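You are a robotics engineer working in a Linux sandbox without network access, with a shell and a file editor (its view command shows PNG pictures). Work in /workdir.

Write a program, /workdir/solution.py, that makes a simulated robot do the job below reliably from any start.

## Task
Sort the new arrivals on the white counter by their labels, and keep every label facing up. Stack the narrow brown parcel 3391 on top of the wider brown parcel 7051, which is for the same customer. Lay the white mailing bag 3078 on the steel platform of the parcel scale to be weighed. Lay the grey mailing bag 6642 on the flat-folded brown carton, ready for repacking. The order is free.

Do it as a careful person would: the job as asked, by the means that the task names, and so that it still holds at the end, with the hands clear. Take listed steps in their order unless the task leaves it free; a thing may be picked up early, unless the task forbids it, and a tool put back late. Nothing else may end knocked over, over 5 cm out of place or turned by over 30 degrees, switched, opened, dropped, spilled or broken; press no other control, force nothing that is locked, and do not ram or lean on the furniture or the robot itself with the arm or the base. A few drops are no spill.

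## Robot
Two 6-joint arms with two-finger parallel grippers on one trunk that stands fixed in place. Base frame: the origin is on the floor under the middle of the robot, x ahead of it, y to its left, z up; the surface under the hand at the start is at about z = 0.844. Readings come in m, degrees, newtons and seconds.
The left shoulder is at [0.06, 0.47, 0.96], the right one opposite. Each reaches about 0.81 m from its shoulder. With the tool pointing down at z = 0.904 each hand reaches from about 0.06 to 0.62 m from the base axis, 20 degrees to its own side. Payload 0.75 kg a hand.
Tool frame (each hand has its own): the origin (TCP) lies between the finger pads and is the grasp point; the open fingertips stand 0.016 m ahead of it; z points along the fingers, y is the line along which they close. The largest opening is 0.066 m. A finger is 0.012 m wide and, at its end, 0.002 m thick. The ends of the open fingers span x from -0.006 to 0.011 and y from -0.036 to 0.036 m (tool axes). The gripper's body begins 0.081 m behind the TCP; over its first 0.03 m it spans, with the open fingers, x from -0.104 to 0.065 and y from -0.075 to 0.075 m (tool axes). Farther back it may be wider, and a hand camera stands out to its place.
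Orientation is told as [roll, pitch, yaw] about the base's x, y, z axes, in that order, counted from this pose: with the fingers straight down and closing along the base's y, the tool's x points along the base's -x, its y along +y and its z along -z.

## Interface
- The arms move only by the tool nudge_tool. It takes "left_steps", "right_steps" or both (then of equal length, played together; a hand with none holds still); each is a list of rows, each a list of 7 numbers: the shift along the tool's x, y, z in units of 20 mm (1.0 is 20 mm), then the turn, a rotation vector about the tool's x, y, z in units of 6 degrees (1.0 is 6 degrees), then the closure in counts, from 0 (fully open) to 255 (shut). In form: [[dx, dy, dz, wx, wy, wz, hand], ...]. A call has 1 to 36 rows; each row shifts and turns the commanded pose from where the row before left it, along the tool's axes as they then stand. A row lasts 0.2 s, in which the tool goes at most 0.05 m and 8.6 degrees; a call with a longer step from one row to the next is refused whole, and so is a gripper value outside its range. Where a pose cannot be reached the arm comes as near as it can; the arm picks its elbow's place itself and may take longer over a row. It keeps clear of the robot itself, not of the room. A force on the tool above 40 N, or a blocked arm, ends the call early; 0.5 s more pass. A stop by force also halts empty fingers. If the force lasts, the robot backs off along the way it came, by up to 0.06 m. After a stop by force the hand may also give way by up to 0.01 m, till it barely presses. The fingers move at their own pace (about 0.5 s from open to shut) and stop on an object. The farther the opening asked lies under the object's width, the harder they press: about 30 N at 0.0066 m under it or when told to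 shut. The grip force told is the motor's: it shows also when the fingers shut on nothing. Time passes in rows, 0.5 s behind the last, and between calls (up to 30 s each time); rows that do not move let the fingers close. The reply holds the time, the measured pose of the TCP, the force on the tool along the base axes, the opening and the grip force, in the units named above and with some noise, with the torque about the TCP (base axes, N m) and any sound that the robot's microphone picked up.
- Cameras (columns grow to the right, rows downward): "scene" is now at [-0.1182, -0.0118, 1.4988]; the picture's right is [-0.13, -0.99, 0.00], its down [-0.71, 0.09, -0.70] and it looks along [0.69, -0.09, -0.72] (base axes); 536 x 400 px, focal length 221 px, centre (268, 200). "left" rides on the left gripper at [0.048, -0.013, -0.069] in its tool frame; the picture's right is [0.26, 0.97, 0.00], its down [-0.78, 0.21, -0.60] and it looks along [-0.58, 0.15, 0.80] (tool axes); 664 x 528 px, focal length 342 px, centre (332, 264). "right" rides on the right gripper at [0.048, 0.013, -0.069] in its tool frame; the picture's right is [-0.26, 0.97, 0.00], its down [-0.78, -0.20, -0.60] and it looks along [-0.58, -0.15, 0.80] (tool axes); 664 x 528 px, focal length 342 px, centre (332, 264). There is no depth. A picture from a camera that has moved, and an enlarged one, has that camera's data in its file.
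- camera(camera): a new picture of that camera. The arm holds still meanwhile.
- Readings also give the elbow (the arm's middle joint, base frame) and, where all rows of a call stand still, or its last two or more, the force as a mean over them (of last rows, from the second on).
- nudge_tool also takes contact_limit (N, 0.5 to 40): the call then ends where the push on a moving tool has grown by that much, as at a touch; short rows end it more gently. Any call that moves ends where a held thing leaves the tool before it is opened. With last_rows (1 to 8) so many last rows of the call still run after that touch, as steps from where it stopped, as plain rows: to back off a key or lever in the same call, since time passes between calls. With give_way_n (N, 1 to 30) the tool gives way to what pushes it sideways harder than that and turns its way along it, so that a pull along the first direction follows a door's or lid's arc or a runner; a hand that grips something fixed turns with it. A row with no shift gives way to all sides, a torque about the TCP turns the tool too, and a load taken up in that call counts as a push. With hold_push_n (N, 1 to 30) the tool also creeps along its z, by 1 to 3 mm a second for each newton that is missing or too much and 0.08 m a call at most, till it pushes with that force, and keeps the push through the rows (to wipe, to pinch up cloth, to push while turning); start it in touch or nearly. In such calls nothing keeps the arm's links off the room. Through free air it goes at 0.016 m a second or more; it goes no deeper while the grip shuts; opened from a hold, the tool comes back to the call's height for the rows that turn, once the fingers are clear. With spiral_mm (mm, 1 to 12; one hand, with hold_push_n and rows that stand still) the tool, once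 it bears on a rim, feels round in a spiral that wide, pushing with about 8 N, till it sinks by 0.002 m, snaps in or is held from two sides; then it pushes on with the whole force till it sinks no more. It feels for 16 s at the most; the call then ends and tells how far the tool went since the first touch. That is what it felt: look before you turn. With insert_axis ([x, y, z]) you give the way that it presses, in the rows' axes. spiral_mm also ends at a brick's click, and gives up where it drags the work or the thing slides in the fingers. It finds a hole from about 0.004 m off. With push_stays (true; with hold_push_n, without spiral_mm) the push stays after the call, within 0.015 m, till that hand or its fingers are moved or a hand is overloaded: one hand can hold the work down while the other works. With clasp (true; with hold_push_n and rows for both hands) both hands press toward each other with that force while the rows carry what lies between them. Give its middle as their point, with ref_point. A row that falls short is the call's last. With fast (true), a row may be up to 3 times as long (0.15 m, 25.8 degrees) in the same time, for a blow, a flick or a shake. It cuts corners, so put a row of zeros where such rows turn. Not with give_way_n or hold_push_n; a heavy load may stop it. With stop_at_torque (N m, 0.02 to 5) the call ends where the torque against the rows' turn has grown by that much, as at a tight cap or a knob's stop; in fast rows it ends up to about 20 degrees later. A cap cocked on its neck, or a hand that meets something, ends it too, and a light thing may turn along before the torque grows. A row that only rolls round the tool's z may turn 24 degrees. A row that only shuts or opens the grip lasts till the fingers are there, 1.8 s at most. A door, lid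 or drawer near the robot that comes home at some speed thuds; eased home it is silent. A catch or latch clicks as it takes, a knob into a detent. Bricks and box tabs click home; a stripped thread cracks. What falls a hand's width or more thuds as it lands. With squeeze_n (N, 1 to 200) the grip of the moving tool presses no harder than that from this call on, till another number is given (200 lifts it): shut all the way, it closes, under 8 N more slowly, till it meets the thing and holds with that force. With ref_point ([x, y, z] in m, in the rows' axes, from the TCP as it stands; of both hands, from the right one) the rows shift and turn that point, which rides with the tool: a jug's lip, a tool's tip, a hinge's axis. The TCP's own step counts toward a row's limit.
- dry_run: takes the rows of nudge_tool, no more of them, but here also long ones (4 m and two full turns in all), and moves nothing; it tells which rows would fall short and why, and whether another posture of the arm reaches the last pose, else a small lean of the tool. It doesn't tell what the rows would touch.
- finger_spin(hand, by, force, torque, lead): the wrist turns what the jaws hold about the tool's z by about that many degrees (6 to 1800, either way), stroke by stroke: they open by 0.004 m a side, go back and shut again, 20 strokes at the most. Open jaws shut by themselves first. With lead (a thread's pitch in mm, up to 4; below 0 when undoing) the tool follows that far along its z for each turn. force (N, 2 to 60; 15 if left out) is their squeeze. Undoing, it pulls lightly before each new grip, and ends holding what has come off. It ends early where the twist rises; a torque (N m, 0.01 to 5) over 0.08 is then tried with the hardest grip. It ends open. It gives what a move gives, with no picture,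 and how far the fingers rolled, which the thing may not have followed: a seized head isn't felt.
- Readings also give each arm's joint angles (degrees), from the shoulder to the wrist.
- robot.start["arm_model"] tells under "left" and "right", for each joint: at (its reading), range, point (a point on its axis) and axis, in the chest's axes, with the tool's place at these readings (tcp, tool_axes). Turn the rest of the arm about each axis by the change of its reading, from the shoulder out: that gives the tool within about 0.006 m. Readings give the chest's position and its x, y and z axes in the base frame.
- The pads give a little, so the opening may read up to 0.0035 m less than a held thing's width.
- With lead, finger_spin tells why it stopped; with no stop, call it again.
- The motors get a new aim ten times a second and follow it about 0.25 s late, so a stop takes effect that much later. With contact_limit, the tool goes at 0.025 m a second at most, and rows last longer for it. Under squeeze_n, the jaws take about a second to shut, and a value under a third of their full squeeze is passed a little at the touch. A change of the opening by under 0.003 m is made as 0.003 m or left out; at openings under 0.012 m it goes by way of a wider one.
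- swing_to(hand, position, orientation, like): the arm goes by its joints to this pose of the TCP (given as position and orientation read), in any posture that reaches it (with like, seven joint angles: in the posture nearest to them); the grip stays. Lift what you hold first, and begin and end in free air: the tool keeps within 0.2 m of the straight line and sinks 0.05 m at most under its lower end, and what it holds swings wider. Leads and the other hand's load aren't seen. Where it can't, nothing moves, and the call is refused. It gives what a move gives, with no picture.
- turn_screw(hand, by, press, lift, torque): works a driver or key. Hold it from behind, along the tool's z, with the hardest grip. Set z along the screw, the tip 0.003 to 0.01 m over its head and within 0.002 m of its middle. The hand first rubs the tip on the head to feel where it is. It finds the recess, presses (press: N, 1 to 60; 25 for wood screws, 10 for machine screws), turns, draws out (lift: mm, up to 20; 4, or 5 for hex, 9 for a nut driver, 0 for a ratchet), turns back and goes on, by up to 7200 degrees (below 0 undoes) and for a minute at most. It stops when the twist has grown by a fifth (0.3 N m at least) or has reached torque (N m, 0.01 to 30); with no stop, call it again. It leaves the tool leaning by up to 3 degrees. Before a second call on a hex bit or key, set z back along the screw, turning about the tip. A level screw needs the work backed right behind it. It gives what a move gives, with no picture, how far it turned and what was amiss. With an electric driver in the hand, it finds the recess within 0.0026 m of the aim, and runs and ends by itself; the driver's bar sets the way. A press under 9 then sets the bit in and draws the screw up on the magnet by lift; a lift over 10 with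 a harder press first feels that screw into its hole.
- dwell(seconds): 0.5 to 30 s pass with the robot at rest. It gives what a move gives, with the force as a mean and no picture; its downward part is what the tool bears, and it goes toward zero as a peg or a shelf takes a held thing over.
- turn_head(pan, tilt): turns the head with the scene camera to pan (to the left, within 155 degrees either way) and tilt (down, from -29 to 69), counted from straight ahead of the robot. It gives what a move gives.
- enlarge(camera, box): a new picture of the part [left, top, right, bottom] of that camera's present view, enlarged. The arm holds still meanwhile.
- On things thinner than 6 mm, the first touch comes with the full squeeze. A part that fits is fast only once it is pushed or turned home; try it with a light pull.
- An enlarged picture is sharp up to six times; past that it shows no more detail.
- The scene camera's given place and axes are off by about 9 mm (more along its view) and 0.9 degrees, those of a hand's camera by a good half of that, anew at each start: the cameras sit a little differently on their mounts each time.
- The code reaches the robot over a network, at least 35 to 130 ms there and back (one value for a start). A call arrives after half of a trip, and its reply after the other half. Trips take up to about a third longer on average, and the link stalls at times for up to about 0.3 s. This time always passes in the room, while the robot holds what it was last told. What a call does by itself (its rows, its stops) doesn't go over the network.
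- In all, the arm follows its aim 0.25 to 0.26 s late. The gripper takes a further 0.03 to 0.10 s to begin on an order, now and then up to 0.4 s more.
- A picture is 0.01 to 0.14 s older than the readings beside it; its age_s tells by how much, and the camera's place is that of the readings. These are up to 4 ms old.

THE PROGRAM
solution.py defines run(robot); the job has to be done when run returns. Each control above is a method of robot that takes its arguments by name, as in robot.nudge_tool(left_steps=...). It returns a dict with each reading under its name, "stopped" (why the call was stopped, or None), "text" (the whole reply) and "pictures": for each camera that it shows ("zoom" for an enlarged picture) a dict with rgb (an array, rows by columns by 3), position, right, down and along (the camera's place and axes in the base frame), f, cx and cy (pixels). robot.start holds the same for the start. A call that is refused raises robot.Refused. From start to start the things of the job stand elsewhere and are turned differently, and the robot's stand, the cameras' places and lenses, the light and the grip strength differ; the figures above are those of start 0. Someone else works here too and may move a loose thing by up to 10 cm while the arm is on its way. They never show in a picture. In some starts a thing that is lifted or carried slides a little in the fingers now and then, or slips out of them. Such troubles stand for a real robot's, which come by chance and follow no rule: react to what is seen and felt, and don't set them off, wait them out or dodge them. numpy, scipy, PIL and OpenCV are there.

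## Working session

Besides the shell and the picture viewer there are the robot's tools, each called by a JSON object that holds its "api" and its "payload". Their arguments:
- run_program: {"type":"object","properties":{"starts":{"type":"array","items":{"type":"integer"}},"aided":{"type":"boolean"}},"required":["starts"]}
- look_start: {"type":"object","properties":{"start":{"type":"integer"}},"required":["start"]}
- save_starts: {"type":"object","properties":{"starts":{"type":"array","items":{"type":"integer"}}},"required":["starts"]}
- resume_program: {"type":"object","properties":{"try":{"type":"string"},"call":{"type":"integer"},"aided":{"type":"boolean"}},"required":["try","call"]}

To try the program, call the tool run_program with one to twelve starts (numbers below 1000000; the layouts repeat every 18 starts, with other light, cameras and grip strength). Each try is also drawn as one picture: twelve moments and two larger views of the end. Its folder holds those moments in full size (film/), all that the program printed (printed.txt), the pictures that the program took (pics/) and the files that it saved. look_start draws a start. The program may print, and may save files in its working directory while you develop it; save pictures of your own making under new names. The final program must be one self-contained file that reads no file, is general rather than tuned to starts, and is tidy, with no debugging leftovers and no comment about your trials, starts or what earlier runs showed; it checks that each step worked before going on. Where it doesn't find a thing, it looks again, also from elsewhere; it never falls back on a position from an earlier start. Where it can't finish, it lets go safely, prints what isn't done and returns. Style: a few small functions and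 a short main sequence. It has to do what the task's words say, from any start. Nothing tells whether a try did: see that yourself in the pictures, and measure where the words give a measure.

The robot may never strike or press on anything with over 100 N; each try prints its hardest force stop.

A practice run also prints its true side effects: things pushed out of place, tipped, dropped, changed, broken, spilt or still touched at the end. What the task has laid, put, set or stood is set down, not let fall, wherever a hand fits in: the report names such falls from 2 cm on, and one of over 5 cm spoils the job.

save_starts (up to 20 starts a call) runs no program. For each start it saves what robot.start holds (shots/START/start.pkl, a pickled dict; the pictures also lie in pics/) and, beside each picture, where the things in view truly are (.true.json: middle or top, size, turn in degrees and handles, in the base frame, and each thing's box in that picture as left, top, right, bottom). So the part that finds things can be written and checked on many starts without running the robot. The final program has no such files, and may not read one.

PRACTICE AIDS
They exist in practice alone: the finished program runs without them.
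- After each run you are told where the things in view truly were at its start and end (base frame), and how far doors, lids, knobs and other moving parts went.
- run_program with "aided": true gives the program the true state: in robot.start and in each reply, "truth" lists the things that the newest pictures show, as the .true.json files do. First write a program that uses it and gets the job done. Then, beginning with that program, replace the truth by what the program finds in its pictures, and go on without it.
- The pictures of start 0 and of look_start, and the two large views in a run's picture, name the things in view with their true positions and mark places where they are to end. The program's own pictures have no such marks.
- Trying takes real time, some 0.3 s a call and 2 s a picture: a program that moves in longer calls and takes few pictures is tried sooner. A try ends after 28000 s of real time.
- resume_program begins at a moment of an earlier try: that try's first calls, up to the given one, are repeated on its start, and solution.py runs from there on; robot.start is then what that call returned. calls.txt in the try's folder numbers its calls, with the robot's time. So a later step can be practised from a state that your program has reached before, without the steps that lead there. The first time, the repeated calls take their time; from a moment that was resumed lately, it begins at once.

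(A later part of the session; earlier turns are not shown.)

```bash
cd /workdir && cat -n dev.py | sed -n 1,340p
```

```text
     1	"""Sort the parcels and mailing bags on the counter, keeping their labels up."""
     2	from collections import Counter, namedtuple
     3	from contextlib import suppress
     4	
     5	import cv2
     6	import numpy as np
     7	from scipy.optimize import differential_evolution
     8	from scipy.spatial.transform import Rotation
     9	def log(*a):  #D
    10	    with open('log.txt', 'a') as f: print(*[np.round(x, 4).tolist() if isinstance(x, (np.ndarray, float)) else x for x in a], file=f)  #D
    11	
    12	UP = np.array([0.0, 0.0, 1.0])
    13	COUNTER = 0.844
    14	PLATFORM = COUNTER + 0.044
    15	
    16	# Length, width and height; the label's size, place on the top and turn.
    17	Box = namedtuple("Box", "size label")
    18	NARROW = Box((0.164, 0.0595, 0.074), ((0.0877, 0.0506), (0.0146, 0.0004), -2.9))
    19	WIDE = Box((0.199, 0.139, 0.094), ((0.13, 0.075), (-0.004, 0.021), -1.5))
    20	CARTON = Box((0.36, 0.26, 0.006), None)
    21	STACKED = COUNTER + WIDE.size[2]
    22	
    23	# The middle of a thing's top, and the heading of its long side in degrees.
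    24	Place = namedtuple("Place", "point yaw")
    25	
    26	SHOULDERS = {"left": np.array([0.06, 0.47, 0.96]), "right": np.array([0.06, -0.47, 0.96])}
    27	FINGERS_DOWN = np.diag([-1.0, 1.0, -1.0])
    28	UPPER_ARM, FOREARM, HAND, REACH = 0.306, 0.3, 0.2, 0.594
    29	# Outline of an open fingertip in tool axes, beginning at its inner corner.
    30	FINGERTIP = np.array([[0.006, 0.033, 0.016], [-0.004, 0.033, 0.016], [0.0, 0.045, 0.0], [0.0108, 0.0385, -0.0027]])
    31	# The narrow parcel is gripped this far under its top and this far short of its middle.
    32	GRIP_DEPTH, GRIP_SHORT = 0.018, 0.022
    33	
    34	
    35	class Setback(Exception):
    36	    """A step did not work; the job has to be looked at afresh."""
    37	
    38	
    39	# ---------------------------------------------------------------- geometry
    40	
    41	def turned(roll, pitch, yaw):
    42	    return Rotation.from_euler("xyz", np.stack([roll, pitch, yaw], axis=-1), degrees=True).as_matrix()
    43	
    44	
    45	def direction(heading):
    46	    return turned(0, 0, heading)[:, 0]
    47	
    48	
    49	def bearing(vector):
    50	    return np.degrees(np.arctan2(vector[1], vector[0]))
    51	
    52	
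    53	def wrapped(angle, period=360):
    54	    return (angle + period / 2) % period - period / 2
    55	
    56	
    57	def apart(a, b):
    58	    return np.hypot(*(a - b)[:2])
    59	
    60	
    61	def lies_on(thing, support, tolerance):
    62	    return bool(thing and support) and apart(thing.point, support.point) < tolerance
    63	
    64	
    65	def wrist(side, point, axes):
    66	    """The wrist's place, counted from the shoulder."""
    67	    return point - HAND * axes[:, 2] - SHOULDERS[side]
    68	
    69	
    70	def reachable(side, point, axes):
    71	    """The point, drawn level toward the shoulder as far as the arm's length demands."""
    72	    arm = wrist(side, point, axes)
    73	    excess = np.hypot(*arm[:2]) - np.sqrt(REACH ** 2 - arm[2] ** 2)
    74	    return point - max(excess, 0.0) * direction(bearing(arm))
    75	
    76	
    77	def awkwardness(side, point, axes):
    78	    """A cost for poses that are out of reach, or have the wrist nearly straight or fully bent."""
    79	    arm = wrist(side, point, axes)
    80	    span = min(np.linalg.norm(arm), REACH)
    81	    droop = np.arccos((FOREARM ** 2 + span ** 2 - UPPER_ARM ** 2) / (2 * FOREARM * span))
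    82	    slope = np.arctan2(arm[2], np.hypot(*arm[:2])) - droop
    83	    bend = np.degrees(np.arccos((direction(bearing(arm)) * np.cos(slope) + UP * np.sin(slope)) @ axes[:, 2]))
    84	    return 100 * (np.linalg.norm(arm) - span) + max(25 - bend, bend - 100, 0) / 12
    85	
    86	
    87	# ---------------------------------------------------------------- seeing
    88	
    89	def disc(width):
    90	    return cv2.getStructuringElement(cv2.MORPH_ELLIPSE, (width, width))
    91	
    92	
    93	class View:
    94	    """A picture with its geometry; shift corrects the camera's given place."""
    95	
    96	    def __init__(self, picture, shift=0.0):
    97	        self.eye = np.array(picture["position"]) + shift
    98	        self.axes = np.array([picture["right"], picture["down"], picture["along"]])
    99	        self.f, self.centre = picture["f"], np.array([picture["cx"], picture["cy"]])
   100	        self.rgb = cv2.GaussianBlur(picture["rgb"].astype(np.float32), (0, 0), 0.8) + 15
   101	        self.grey = self.rgb.mean(axis=2)
   102	        # Warmth is 0 on white and grey, over 0.2 on card, and unknown on black things such as the arms.
   103	        self.warmth = np.log(self.rgb[..., 0] / self.rgb[..., 2])
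   104	        self.warmth -= np.percentile(self.warmth[self.grey >= np.percentile(self.grey, 60)], 35)
   105	        black = (self.grey < 0.38 * np.percentile(self.grey, 90)) & (self.warmth < 0.2)
   106	        black = cv2.morphologyEx(np.uint8(black), cv2.MORPH_OPEN, disc(13))
   107	        self.warmth[cv2.dilate(black, disc(5)) > 0] = np.nan
   108	
   109	    def pixel(self, points):
   110	        local = (points - self.eye) @ self.axes.T
   111	        return self.centre + self.f * local[..., :2] / np.maximum(local[..., 2:], 1e-3)
   112	
   113	    def ray(self, pixel):
   114	        return np.append((pixel - self.centre) / self.f, 1.0) @ self.axes
   115	
   116	    def at_height(self, point, z):
   117	        """What lies at height z on the line of sight through a point."""
   118	        return self.eye + (point - self.eye) * (z - self.eye[2]) / (point[2] - self.eye[2])
   119	
   120	    def read(self, layer, points):
   121	        """The layer's values where a table of points shows; NaN out of view."""
   122	        where = self.pixel(points).astype(np.float32)
   123	        return cv2.remap(np.float32(layer), where, None, cv2.INTER_LINEAR, borderValue=np.nan)
   124	
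   125	
   126	def outline(size, middle=(0.0, 0.0), turn=0.0):
   127	    """Points round a level rectangle, and the outward direction at each."""
   128	    points, outward = [], []
   129	    for axis, count in ((0, 4), (1, 8)):
   130	        for sign in (-1, 1):
   131	            for along in (np.arange(count) + 0.5) / count - 0.5:
   132	                points.append(np.roll([sign / 2, along], axis) * size[:2])
   133	                outward.append(np.roll([sign, 0.0], axis))
   134	    level = turned(0, 0, turn)[:, :2].T
   135	    return np.array(points) @ level + [*middle, 0.0], np.array(outward) @ level
   136	
   137	
   138	def likeness(view, box, poses, gaps):
   139	    """How well a box shows at each pose (middle of the top, roll, pitch, yaw), 1 at the most.
   140	
   141	    It is browner inside its silhouette than outside, and browner round its label than on it.
   142	    """
   143	    axes = turned(*poses[:, 3:].T).transpose(0, 2, 1)
   144	    points, outward = (part @ axes for part in outline(box.size))
   145	    points += poses[:, None, :3]
   146	    side_shows = ((view.eye - points) * outward).sum(axis=2, keepdims=True) > 0
   147	    points -= side_shows * box.size[2] * axes[:, None, 2]
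   148	    if box.label:
   149	        rim, away = (part @ axes for part in outline(*box.label))
   150	        points, outward = np.hstack([points, rim + poses[:, None, :3]]), np.hstack([outward, -away])
   151	    steps = [view.read(view.warmth, points - gap * outward) - view.read(view.warmth, points + gap * outward)
   152	             for gap in gaps]
   153	    return np.tanh(np.nan_to_num(steps) / 0.2).mean(axis=(0, 2))
   154	
   155	
   156	def fit(view, box, guess, spread, grain, batches=8):
   157	    """The pose within guess +- spread at which a box shows best, and its likeness there."""
   158	    guess, spread = np.array(guess, float), np.array(spread, float)
   159	
   160	    def misfit(offsets, gaps=(grain, 3 * grain, 8 * grain)):
   161	        return -likeness(view, box, guess + spread * offsets.T, gaps)
   162	
   163	    trials = np.random.default_rng(0).uniform(-1, 1, (batches, 2000, 6))
   164	    rough = np.concatenate([misfit(batch.T, [8 * grain]) for batch in trials])
   165	    best = differential_evolution(misfit, [(-1, 1)] * 6, init=np.vstack(trials)[np.argsort(rough)[:60]], seed=0,
   166	                                  strategy="randtobest1bin", recombination=0.9, maxiter=120, tol=0.001,
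   167	                                  vectorized=True, updating="deferred", polish=False)
   168	    return guess + spread * best.x, -best.fun
   169	
   170	
   171	def search(view, box, top, slack, near=None):
   172	    """The best level pose of a box with its top near a height, anywhere in reach or near a point."""
   173	    middle, spread = ((0.54, 0.0), (0.34, 0.55)) if near is None else (near[:2], (0.13, 0.13))
   174	    random = np.random.default_rng(0)
   175	    poses = [*middle, top, 0, 0, 0] + random.uniform(-1, 1, (30, 2000, 6)) * [*spread, 0, 0, 0, 180]
   176	    rough = np.concatenate([likeness(view, box, batch, [0.016]) for batch in poses])
   177	    poses = np.vstack(poses)[np.argsort(-rough)[:200]]
   178	    for stride in np.geomspace(1, 0.15, 12):
   179	        trials = poses + stride * random.normal(size=(10, *poses.shape)) * [0.012, 0.012, 0, 0, 0, 9]
   180	        trials[0] = poses
   181	        scores = likeness(view, box, np.vstack(trials), (0.004, 0.012)).reshape(len(trials), -1)
   182	        poses = trials[scores.argmax(axis=0), np.arange(len(poses))]
   183	    best = poses[scores.max(axis=0).argmax()]
   184	    both_ways = [fit(view, box, best + [0, 0, 0, 0, 0, flip], [0.05, 0.04, slack, 0, 0, 10], 0.0015, 4)
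   185	                 for flip in (0, 180)]
   186	    return max(both_ways, key=lambda found: found[1])
   187	
   188	
   189	def find_box(view, box, least, bases=(COUNTER,), near=None):
   190	    """The place of a box that stands on one of the given heights, or None."""
   191	    place = None
   192	    for top in np.add(bases, box.size[2]):
   193	        pose, score = search(view, box, top, 0.006, near)
   194	        log('find_box', box.size[0], top, pose, score)  #D
   195	        if score > least:
   196	            place, least = Place(view.at_height(pose[:3], top), pose[5]), score
   197	    return place
   198	
   199	
   200	def spots(view, mask, z):
   201	    """The middles, at height z, of the patches in a mask."""
   202	    _, _, stats, middles = cv2.connectedComponentsWithStats(cv2.morphologyEx(np.uint8(mask), cv2.MORPH_CLOSE, disc(7)))
   203	    return [view.at_height(view.eye + view.ray(m), z) for m in middles[1:][stats[1:, cv2.CC_STAT_AREA] > 120]]
   204	
   205	
   206	def find_platform(view):
   207	    """The scale's platform, which lies behind its red switch and its blue tare key; else None."""
   208	    red = view.rgb[..., 0] > 1.75 * view.rgb[..., 1]
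   209	    blue = np.log(view.rgb[..., 2] / view.rgb[..., 0]) - np.log(np.median(view.rgb[..., 2] / view.rgb[..., 0])) > 0.4
   210	    for switch in spots(view, red, PLATFORM - 0.01):
   211	        for key in spots(view, blue, PLATFORM - 0.01):
   212	            if abs(apart(switch, key) - 0.165) < 0.015:
   213	                yaw = bearing(switch - key)
   214	                log('keys', switch, key)  #D
   215	                return Place((switch + key) / 2 + 0.145 * direction(yaw - 90) + 0.01 * UP, yaw)
   216	    return None
   217	
   218	
   219	def printed_patches(view, plan):
   220	    """Masks over a plan of the counter, one for each patch of print, the largest first."""
   221	    textured = cv2.cornerMinEigenVal(np.log(view.grey), 7) > 0.018 ** 2
   222	    ink = view.grey < 0.78 * cv2.morphologyEx(view.grey, cv2.MORPH_CLOSE, disc(9))
   223	    by_arm = cv2.dilate(np.uint8(np.isnan(view.warmth)), disc(11)) > 0
   224	    printed = np.uint8(view.read(textured & (cv2.dilate(np.uint8(ink), disc(11)) > 0) & ~by_arm, plan) > 0.5)
   225	    printed = cv2.morphologyEx(cv2.morphologyEx(printed, cv2.MORPH_CLOSE, disc(13)), cv2.MORPH_OPEN, disc(13))
   226	    _, patches, stats, _ = cv2.connectedComponentsWithStats(printed)
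   227	    areas = stats[1:, cv2.CC_STAT_AREA]
   228	    return [patches == index + 1 for index in np.argsort(-areas) if areas[index] > 400]
   229	
   230	
   231	def find_bags(view):
   232	    """The places of the labels that face up on the white and on the grey bag, told by the film round them."""
   233	    x, y = np.mgrid[0.15:0.9:0.002, -0.7:0.7:0.002]
   234	    plan = np.dstack([x, y, np.full_like(x, COUNTER + 0.025)])
   235	    grey, warmth = view.read(view.grey, plan), view.read(view.warmth, plan)
   236	    bags = {}
   237	    for label in printed_patches(view, plan):
   238	        ring = cv2.dilate(np.uint8(label), disc(27)) > cv2.dilate(np.uint8(label), disc(11))
   239	        shade = grey / np.nanpercentile(grey[label], 85)
   240	        film = ring & (warmth < 0.17) & (shade > 0.35)
   241	        log('  patch', plan[label].mean(0), label.sum(), film.sum() / ring.sum(), float(np.median(shade[film])) if film.any() else 0, float(np.median(warmth[film]) - np.nanmedian(warmth[label])) if film.any() else 0)  #D
   242	        if film.sum() > 0.7 * np.isfinite(warmth[ring]).sum() > 0.3 * ring.sum():
   243	            middle, (length, width), yaw = cv2.minAreaRect(np.float32(plan[label][:, :2]))
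   244	            colour = "white" if np.median(shade[film]) > 0.8 else "grey"
   245	            bags.setdefault(colour, Place(np.append(middle, plan[0, 0, 2]), yaw + 90 * (width > length)))
   246	    return bags
   247	
   248	
   249	def find_things(view):
   250	    platform, bags = find_platform(view), find_bags(view)
   251	    for colour, bag in bags.items():
   252	        raised = Place(view.at_height(bag.point, bag.point[2] + PLATFORM - COUNTER), bag.yaw)
   253	        if lies_on(raised, platform, 0.12):
   254	            bags[colour] = raised
   255	    narrow = find_box(view, NARROW, 0.5, (COUNTER, STACKED))
   256	    on_top = narrow and narrow.point[2] > STACKED
   257	    return {"narrow": narrow, "wide": find_box(view, WIDE, 0.3, near=narrow.point if on_top else None),
   258	            "carton": find_box(view, CARTON, 0.5), "platform": platform, "white": None, "grey": None, **bags}
   259	
   260	
   261	def stitch(tiles, f=900.0, size=(1600, 780)):
   262	    """Join enlarged parts of one camera's view into one sharp picture."""
   263	    cx, cy = size[0] / 2, size[1] / 2
   264	    rgb = np.zeros((size[1], size[0], 3), np.uint8)
   265	    for tile in tiles:
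   266	        k = f / tile["f"]
   267	        warp = np.array([[k, 0, cx - k * tile["cx"]], [0, k, cy - k * tile["cy"]]])
   268	        cv2.warpAffine(tile["rgb"], warp, size, dst=rgb, borderMode=cv2.BORDER_TRANSPARENT)
   269	    return dict(tiles[0], rgb=rgb, f=f, cx=cx, cy=cy)
   270	
   271	
   272	def fingertip_error(view, brightest, point, axes):
   273	    """How far a hand's camera sees the open fingertips from where they are, in the base frame."""
   274	    grey = np.float32(np.clip(brightest, 70, 140))
   275	    rays = []
   276	    for sign in (-1, 1):
   277	        corners = view.pixel(point + (FINGERTIP * [1, sign, 1]) @ axes.T)
   278	        wedge = np.full((41, 41), 255, np.uint8)
   279	        cv2.fillConvexPoly(wedge, cv2.convexHull(np.int32(16 * (corners - corners[0] + 20))), 0, cv2.LINE_AA, 4)
   280	        left, top = np.int32(corners[0]) - 90
   281	        match = cv2.matchTemplate(grey[top:top + 180, left:left + 180], np.float32(wedge), cv2.TM_CCOEFF)
   282	        rays.append(view.ray(np.add(cv2.minMaxLoc(match)[3], (left + 20, top + 20))))
   283	    depths = np.linalg.lstsq(np.column_stack([-rays[0], rays[1]]), 2 * FINGERTIP[0, 1] * axes[:, 1], rcond=None)[0]
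   284	    return view.eye + depths @ rays / 2 - point - axes @ (FINGERTIP[0] * [1, 0, 1])
   285	
   286	
   287	class Head:
   288	    """The scene camera."""
   289	
   290	    def __init__(self, robot):
   291	        self.robot, self.shift, self.plain = robot, np.zeros(3), None
   292	
   293	    def turn(self, pan, tilt):
   294	        self.robot.turn_head(pan=pan, tilt=tilt)
   295	        self.plain = View(self.robot.camera(camera="scene")["pictures"]["scene"])
   296	
   297	    def tile(self, pixel):
   298	        half = self.plain.f * np.array([0.28, 0.209])
   299	        pixel = np.clip(pixel, half, 2 * self.plain.centre - half)
   300	        box = [int(edge) for edge in (*(pixel - half), *(pixel + half))]
   301	        return self.robot.enlarge(camera="scene", box=box)["pictures"]["zoom"]
   302	
   303	    def glance(self, point):
   304	        log('glance', self.shift)  #D
   305	        return View(self.tile(self.plain.pixel(point - self.shift)), self.shift)
   306	
   307	    def panorama(self):
   308	        """A sharp view of the counter, with the camera's distance corrected by the carton's known size."""
   309	        picture = stitch([self.tile(self.plain.centre + self.plain.f * np.array([u, v]))
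   310	                          for v in (-0.2, 0.2) for u in (-0.53, 0, 0.53)])
   311	        top = COUNTER + CARTON.size[2]
   312	        pose, score = search(View(picture, self.shift), CARTON, top, 0.04)
   313	        if score > 0.6:
   314	            self.shift = self.shift + self.plain.axes[2] * (top - pose[2]) / self.plain.axes[2, 2]
   315	        log('panorama', pose, score, self.shift)  #D
   316	        return View(picture, self.shift)
   317	
   318	
   319	# ---------------------------------------------------------------- moving
   320	
   321	class Arm:
   322	    """One arm: aim and aim_axes are its commanded pose, point and axes the measured one."""
   323	
   324	    def __init__(self, robot, side):
   325	        self.robot, self.side, self.closure, self.taken_at = robot, side, 0, None
   326	        self.note(robot.start)
   327	        self.aim, self.aim_axes = self.point, self.axes
   328	        self.brightest = robot.start["pictures"][side]["rgb"].max(axis=2)
   329	
   330	    def note(self, reply):
   331	        self.point = np.array(reply[f"{self.side}_position"])
   332	        self.axes = turned(*reply[f"{self.side}_orientation"]) @ FINGERS_DOWN
   333	        self.gap = reply[f"{self.side}_finger_gap"]
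   334	
   335	    def play(self, rows, **options):
   336	        for first in range(0, len(rows), 36):
   337	            steps = [[*map(float, row), self.closure] for row in rows[first:first + 36]]
   338	            reply = self.robot.nudge_tool(**{f"{self.side}_steps": steps}, **options)
   339	            self.note(reply)
   340	            log(' ', self.side[0], reply['time_s'], 'aim', self.aim, 'err', np.round((self.point - self.aim) * 1000, 1), np.round(Rotation.from_matrix(self.axes @ self.aim_axes.T).as_rotvec(degrees=True), 1), 'F', reply[self.side + '_force'], 'gap', self.gap, reply[self.side + '_gripper_force'], 'q', [round(q) for q in reply[self.side + '_joint angles']], reply['stopped'] or '', [(k, v) for k, v in reply.items() if 'reach' in k or 'sound' in k or 'micro' in k or 'hear' in k] or '')  #D
```

```bash
cd /workdir && cat -n dev.py | sed -n 340,700p
```

```text
   340	            log(' ', self.side[0], reply['time_s'], 'aim', self.aim, 'err', np.round((self.point - self.aim) * 1000, 1), np.round(Rotation.from_matrix(self.axes @ self.aim_axes.T).as_rotvec(degrees=True), 1), 'F', reply[self.side + '_force'], 'gap', self.gap, reply[self.side + '_gripper_force'], 'q', [round(q) for q in reply[self.side + '_joint angles']], reply['stopped'] or '', [(k, v) for k, v in reply.items() if 'reach' in k or 'sound' in k or 'micro' in k or 'hear' in k] or '')  #D
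   341	            if reply["stopped"] or any("out of reach" in key for key in reply):
   342	                self.aim, self.aim_axes = self.point, self.axes
   343	            if reply["stopped"]:
   344	                if "left the tool" in reply["stopped"]:
   345	                    self.taken_at = None
   346	                raise Setback(reply["stopped"])
   347	
   348	    def move(self, point, axes=None, step=0.028):
   349	        """Command a straight move, bent where it would leave the arm's reach."""
   350	        turn = Rotation.from_matrix(self.aim_axes.T @ (self.aim_axes if axes is None else axes)).as_rotvec()
   351	        count = 1 + int(max(np.linalg.norm(point - self.aim) / step, np.degrees(np.linalg.norm(turn)) / 5.5))
   352	        rows = []
   353	        for goal in np.linspace(self.aim, point, count + 1)[1:]:
   354	            ahead = self.aim_axes @ Rotation.from_rotvec(turn / count).as_matrix()
   355	            goal = reachable(self.side, goal, ahead)
   356	            rows.append([*((goal - self.aim) @ self.aim_axes / 0.02), *(np.degrees(turn) / count / 6)])
   357	            self.aim, self.aim_axes = goal, ahead
   358	        self.play(rows)
   359	
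   360	    def trim(self, point, axes, tolerance, tries=4):
   361	        """Take out what sag and friction leave between the measured pose and the wanted one."""
   362	        for _ in range(tries):
   363	            error = reachable(self.side, point, axes) - self.point
   364	            if np.linalg.norm(error) < tolerance:
   365	                break
   366	            self.move(self.aim + 0.8 * error, axes, 0.015)
   367	
   368	    def go(self, point, axes=None, tolerance=0.006):
   369	        self.move(point, axes)
   370	        self.trim(point, self.aim_axes, tolerance)
   371	
   372	    def shut(self, squeeze):
   373	        self.closure, self.taken_at = 255, (self.point, self.aim_axes)
   374	        self.play([np.zeros(6)] * 3, squeeze_n=squeeze)
   375	
   376	    def open(self):
   377	        self.closure, self.taken_at = 0, None
   378	        self.play([np.zeros(6)] * 3)
   379	
   380	    def touch_down(self, lowest, press):
   381	        """Sink in small steps till the last `press` metres of them have hardly moved the hand."""
   382	        heights, span = [self.point[2]], round(press / 0.004)
   383	        while self.aim[2] > lowest:
   384	            self.move(self.aim - 0.004 * UP)
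   385	            heights.append(self.point[2])
   386	            if len(heights) > span and heights[-1 - span] - heights[-1] < 0.35 * press:
   387	                return True
   388	        return False
   389	
   390	    def let_go(self):
   391	        """Put back whatever the hand still holds, open it and lift it clear."""
   392	        with suppress(Setback):
   393	            if self.taken_at:
   394	                point, axes = self.taken_at
   395	                self.go(np.array([*point[:2], self.point[2]]), axes)
   396	                self.move(point + 0.01 * UP, step=0.01)
   397	                self.touch_down(point[2] - 0.02, 0.008)
   398	        with suppress(Setback):
   399	            self.open()
   400	            self.move(np.array([*self.aim[:2], max(self.aim[2], 1.07)]), step=0.015)
   401	
   402	    def park(self):
   403	        self.move(np.array([0.27, SHOULDERS[self.side][1], 1.12]), FINGERS_DOWN)
   404	
   405	    def look(self):
   406	        """The view of the hand's camera, placed by where the open fingertips show in it."""
   407	        picture = self.robot.camera(camera=self.side)["pictures"][self.side]
   408	        self.brightest = np.maximum(self.brightest, picture["rgb"].max(axis=2))
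   409	        error = fingertip_error(View(picture), self.brightest, self.point, self.axes)
   410	        log('look', self.axes.T @ error * 1000)  #D
   411	        return View(picture, -error)
   412	
   413	
   414	# ---------------------------------------------------------------- the parcel
   415	
   416	def leaning(heading, lean):
   417	    """Tool axes with the fingers closing across a heading and leaning toward it."""
   418	    return turned(0, -lean, heading) @ FINGERS_DOWN
   419	
   420	
   421	def grip_point(top, heading):
   422	    return top - GRIP_DEPTH * UP - GRIP_SHORT * direction(heading)
   423	
   424	
   425	def stacking_pose(side, lean, wide):
   426	    """Cost and heading of the best way to hold the narrow parcel over the wide one."""
   427	    ways = []
   428	    for heading in bearing(wide.point - SHOULDERS[side]) + np.arange(-60, 61, 4):
   429	        over = grip_point(wide.point + (NARROW.size[2] + 0.03) * UP, heading)
   430	        askew = abs(wrapped(heading - wide.yaw, 180))
   431	        ways.append((awkwardness(side, over, leaning(heading, lean)) + askew / 120, heading))
   432	    return min(ways)
   433	
   434	
   435	def plan_stacking(narrow, wide):
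   436	    """The arm, heading and lean that suit both the picking and the stacking."""
   437	    plans = []
   438	    for side, shoulder in SHOULDERS.items():
   439	        for lean in range(20, 51, 5):
   440	            stacking = stacking_pose(side, lean, wide)[0]
   441	            for heading in (narrow.yaw, narrow.yaw + 180):
   442	                twist = abs(wrapped(heading - bearing(narrow.point - shoulder)))
   443	                picking = awkwardness(side, grip_point(narrow.point, heading) + 0.05 * UP, leaning(heading, lean))
   444	                plans.append((stacking + 2 * picking + abs(lean - 30) / 40 + (twist / 100) ** 4, side, heading, lean))
   445	    log('plan', min(plans))  #D
   446	    return min(plans)[1:]
   447	
   448	
   449	def line_up(arm, narrow, heading, lean):
   450	    """Steer the open fingers astride the parcel by the hand's camera; gives its place by this arm's readings.
   451	
   452	    Each correction ends in the same straight descent, so that friction bears the same way as on the way in.
   453	    """
   454	    pose = np.array([*narrow.point, 0, 0, narrow.yaw])
   455	    facing = wrapped(heading - narrow.yaw)
   456	    axes = leaning(heading, lean)
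   457	    aim = grip_point(narrow.point, heading) + 0.09 * UP - 0.02 * direction(heading)
   458	    arm.move(aim + 0.08 * UP, axes)
   459	    arm.look()
   460	    for attempt in range(10):
   461	        arm.move(aim + 0.035 * UP, axes)
   462	        arm.move(aim, step=0.012)
   463	        spread, grain = ([0.04, 0.04, 0.02, 7, 7, 10], 0.0006) if attempt < 2 else ([0.015] * 3 + [5] * 3, 0.0004)
   464	        pose, score = fit(arm.look(), NARROW, pose, spread, grain)
   465	        if score < 0.3:
   466	            raise Setback("the narrow parcel is not under the hand")
   467	        level = turned(0, 0, pose[5] + facing)
   468	        tips = arm.point + FINGERTIP[0, 2] * arm.axes[:, 2]
   469	        offset = (tips - pose[:3]) @ turned(*pose[3:]) @ turned(0, 0, facing)
   470	        error = [-GRIP_SHORT + FINGERTIP[0, 2] * np.sin(np.radians(lean)), 0, 0.01 if attempt else 0.022] - offset
   471	        log('servo', pose, score, 'error', error * 1000)  #D
   472	        if attempt > 1 and abs(error[0]) < 0.006 and abs(error[1]) < 0.0007 and error[2] > -0.008:
   473	            return Place(tips - level @ offset, pose[5] + facing)
   474	        if attempt < 2:
   475	            axes = turned(*np.clip(pose[3:5], -5, 5), pose[5]) @ leaning(facing, lean)
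   476	        aim = arm.aim + level @ error
   477	    raise Setback("the fingers would not line up with the narrow parcel")
   478	
   479	
   480	def pick_parcel(arm, parcel):
   481	    height = parcel.point[2] - GRIP_DEPTH
   482	    halfway = (arm.point[2] + height) / 2
   483	    arm.move(arm.aim - (arm.point[2] - halfway) * UP, step=0.006)
   484	    if arm.point[2] > halfway + 0.005:
   485	        raise Setback("a finger landed on the narrow parcel")
   486	    arm.move(arm.aim - (arm.point[2] - height) * UP, step=0.006)
   487	    arm.shut(20)
   488	    if not 0.05 < arm.gap < 0.064:
   489	        raise Setback("the fingers did not shut on the narrow parcel")
   490	
   491	
   492	def stack_parcel(arms, head, narrow, wide):
   493	    side, heading, lean = plan_stacking(narrow, wide)
   494	    arm = arms[side]
   495	    parcel = line_up(arm, narrow, heading, lean)
   496	    # The same parcel as the head sees it tells how far the head's camera is off.
   497	    seen = find_box(head.glance(parcel.point), NARROW, 0.45, [narrow.point[2] - NARROW.size[2]], parcel.point)
   498	    log('narrow by hand', parcel.point, 'survey', narrow.point, 'glance', *(seen or [None]))  #D
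   499	    if lies_on(narrow, seen, 0.015):
   500	        seen = narrow
   501	    if lies_on(parcel, seen or narrow, 0.04):
   502	        head_error = (parcel.point - (seen or narrow).point) * [1, 1, 0]
   503	        head.shift, wide = head.shift + head_error, Place(wide.point + head_error, wide.yaw)
   504	    pick_parcel(arm, parcel)
   505	    # Where the TCP is and how the tool stands, told from the middle of the parcel's top.
   506	    offset = (arm.point - parcel.point) @ turned(0, 0, parcel.yaw)
   507	    hold = turned(0, 0, -parcel.yaw) @ arm.aim_axes
   508	    height = arm.point[2] + STACKED + NARROW.size[2] - narrow.point[2]
   509	    arm.move(arm.aim + 0.04 * UP, step=0.01)
   510	    arm.go(np.array([*arm.point[:2], height + 0.035]))
   511	    for _ in range(3):
   512	        yaw = turned(0, 0, stacking_pose(side, lean, wide)[1])
   513	        goal = np.array([*(wide.point + yaw @ offset)[:2], height])
   514	        arm.move(goal + (0.03 + arm.aim[2] - arm.point[2]) * UP, yaw @ hold, 0.02)
   515	        arm.trim(goal + 0.03 * UP, yaw @ hold, 0.005)
   516	        seen = find_box(head.glance(wide.point), WIDE, 0.25, near=wide.point)
   517	        log('wide', wide.point, 'glance', *(seen or [None]))  #D
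   518	        if not seen or lies_on(wide, seen, 0.015):
   519	            break
   520	        wide = seen
   521	    if apart(arm.point, goal) > 0.035:
   522	        raise Setback("the wide parcel is out of reach")
   523	    arm.move(goal + 0.014 * UP, step=0.008)
   524	    if not arm.touch_down(height - 0.03, 0.008):
   525	        raise Setback("the narrow parcel met nothing to stand on")
   526	    arm.open()
   527	    arm.move(arm.aim + 0.07 * UP - 0.02 * yaw[:, 0], step=0.012)
   528	
   529	
   530	# ---------------------------------------------------------------- the bags
   531	
   532	def pinching_axes(side, point, along):
   533	    """Tool axes that close across a bag's long side, leaning and turned no more than the reach demands."""
   534	    ways = [(awkwardness(side, point + 0.03 * UP, leaning(along + askew, lean)) + lean / 60 + abs(askew) / 20,
   535	             along + askew, lean) for askew in range(-90, 91, 10) for lean in range(0, 46, 3)]
   536	    log('pinch', along, min(ways))  #D
   537	    return leaning(*min(ways)[1:])
   538	
   539	
   540	def pinch_bag(arm, head, colour, bag, outset):
   541	    """Pinch up a fold of the bag, `outset` from its middle toward the shoulder; gives the way from there to it."""
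   542	    for _ in range(3):
   543	        outward = bearing(bag.point - SHOULDERS[arm.side])
   544	        inward = direction(outward + wrapped(bag.yaw - outward, 180))
   545	        axes = pinching_axes(arm.side, bag.point - outset * inward, bearing(inward))
   546	        point = bag.point - outset * inward - FINGERTIP[0, 2] * axes[:, 2] * [1, 1, 0]
   547	        arm.move(point + 0.12 * UP, axes)
   548	        arm.move(point + 0.05 * UP, step=0.015)
   549	        seen = find_bags(head.glance(bag.point)).get(colour)
   550	        log('bag', bag.point, 'glance', *(seen or [None]))  #D
   551	        if not seen or bag.point[2] > PLATFORM or lies_on(bag, seen, 0.035):
   552	            break
   553	        bag = Place(seen.point, bag.yaw)
   554	    arm.move(point, step=0.01)
   555	    arm.touch_down(point[2] - 0.04, 0.012)
   556	    arm.shut(200)
   557	    return bag, point, inward
   558	
   559	
   560	def lay_bag(arms, head, colour, bag, target, find_target, outset):
   561	    """Carry a bag clear of all edges, and lower it in an arc that draws its hanging end out flat."""
   562	    arm = arms["left" if bag.point[1] + target.point[1] > 0 else "right"]
   563	    bag, point, inward = pinch_bag(arm, head, colour, bag, outset)
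   564	    axes, sweep = arm.aim_axes, 0.8 * outset * inward
   565	    high = max(point[2] - 0.025, target.point[2]) + 0.21
   566	    arm.move(point + 0.04 * UP + 0.2 * sweep, step=0.012)
   567	    arm.move(np.array([*(point + sweep)[:2], high]), turned(0, -25, 0) @ axes, 0.015)
   568	    if arm.gap < 0.0004 and lies_on(bag, find_bags(head.glance(bag.point)).get(colour), 0.03):
   569	        arm.open()
   570	        raise Setback(f"the fingers missed the {colour} bag")
   571	    for _ in range(3):
   572	        goal = target.point + (point - bag.point) * [1, 1, 0] + 0.008 * inward
   573	        arm.move(goal + 0.185 * UP + sweep, axes, 0.02)
   574	        seen = find_target(head.glance(target.point - [0.04, 0, 0]), target)
   575	        log('target', target.point, 'glance', *(seen or [None]))  #D
   576	        if not seen or lies_on(target, seen, 0.015):
   577	            break
   578	        target = seen
   579	    for height in (0.13, 0.1, 0.065, 0.03):
   580	        arm.move(goal + height * UP + (height / 0.13) ** 2 * sweep, step=0.012)
   581	    arm.touch_down(goal[2] - 0.02, 0.008)
   582	    arm.open()
   583	    arm.move(arm.aim + 0.12 * UP)
   584	
   585	
   586	# ---------------------------------------------------------------- the job
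   587	
   588	# Each thing, what it belongs on, and how far from that one's middle it may lie.
   589	JOBS = {"narrow": ("wide", 0.035), "white": ("platform", 0.055), "grey": ("carton", 0.075)}
   590	WORDS = {"narrow": "parcel 3391 is not stacked on parcel 7051", "white": "bag 3078 is not on the scale",
   591	         "grey": "bag 6642 is not on the folded carton"}
   592	
   593	
   594	def views(arms, head):
   595	    """Views of the counter: ahead, with the head turned, and from each hand."""
   596	    for pan, tilt in ((0, 47), (20, 44), (-20, 44)):
   597	        head.turn(pan, tilt)
   598	        yield head.panorama()
   599	    for arm in arms.values():
   600	        arm.move(np.array([0.36, 0.45 * SHOULDERS[arm.side][1], 1.2]), FINGERS_DOWN)
   601	        view = arm.look()
   602	        arm.park()
   603	        yield view
   604	
   605	
   606	def survey(arms, head):
   607	    """Where the things are, with the arms out of the way; None for those that show in no view."""
   608	    for arm in arms.values():
   609	        arm.park()
   610	    things = {}
   611	    for view in views(arms, head):
   612	        things = {name: things.get(name) or place for name, place in find_things(view).items()}
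   613	        if all(things.values()):
   614	            break
   615	    for k, v in things.items(): log('THING', k, *(v or [None]))  #D
   616	    return things
   617	
   618	
   619	def attempt(arms, head, name, thing, support, first):
   620	    if name == "narrow":
   621	        stack_parcel(arms, head, thing, support)
   622	    elif name == "white":
   623	        lay_bag(arms, head, name, thing, support, lambda view, _: find_platform(view), 0.05 if first else 0.02)
   624	    else:
   625	        lay_bag(arms, head, name, thing, support, lambda view, old: find_box(view, CARTON, 0.3, near=old.point), 0.05 if first else 0.02)
   626	
   627	
   628	def run(robot):
   629	    arms = {side: Arm(robot, side) for side in SHOULDERS}
   630	    head, attempts, undone = Head(robot), Counter(), list(JOBS)
   631	    for _ in range(16):
   632	        try:
   633	            things = survey(arms, head)
   634	            undone = [name for name, (support, slack) in JOBS.items()
   635	                      if not lies_on(things[name], things[support], slack)]
   636	            doable = [name for name in undone if things[name] and things[JOBS[name][0]] and attempts[name] < 5]
   637	            if not doable:
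   638	                break
   639	            name = doable[0]
   640	            attempts[name] += 1
   641	            attempt(arms, head, name, things[name], things[JOBS[name][0]], attempts[name] == 1)
   642	        except (Setback, robot.Refused) as why:
   643	            print(f"Looking again: {why}")
   644	            log('SETBACK', why)  #D
   645	            for arm in arms.values():
   646	                arm.let_go()
   647	    print("Not done: " + "; ".join(WORDS[name] for name in undone) if undone else "All sorted.")
```

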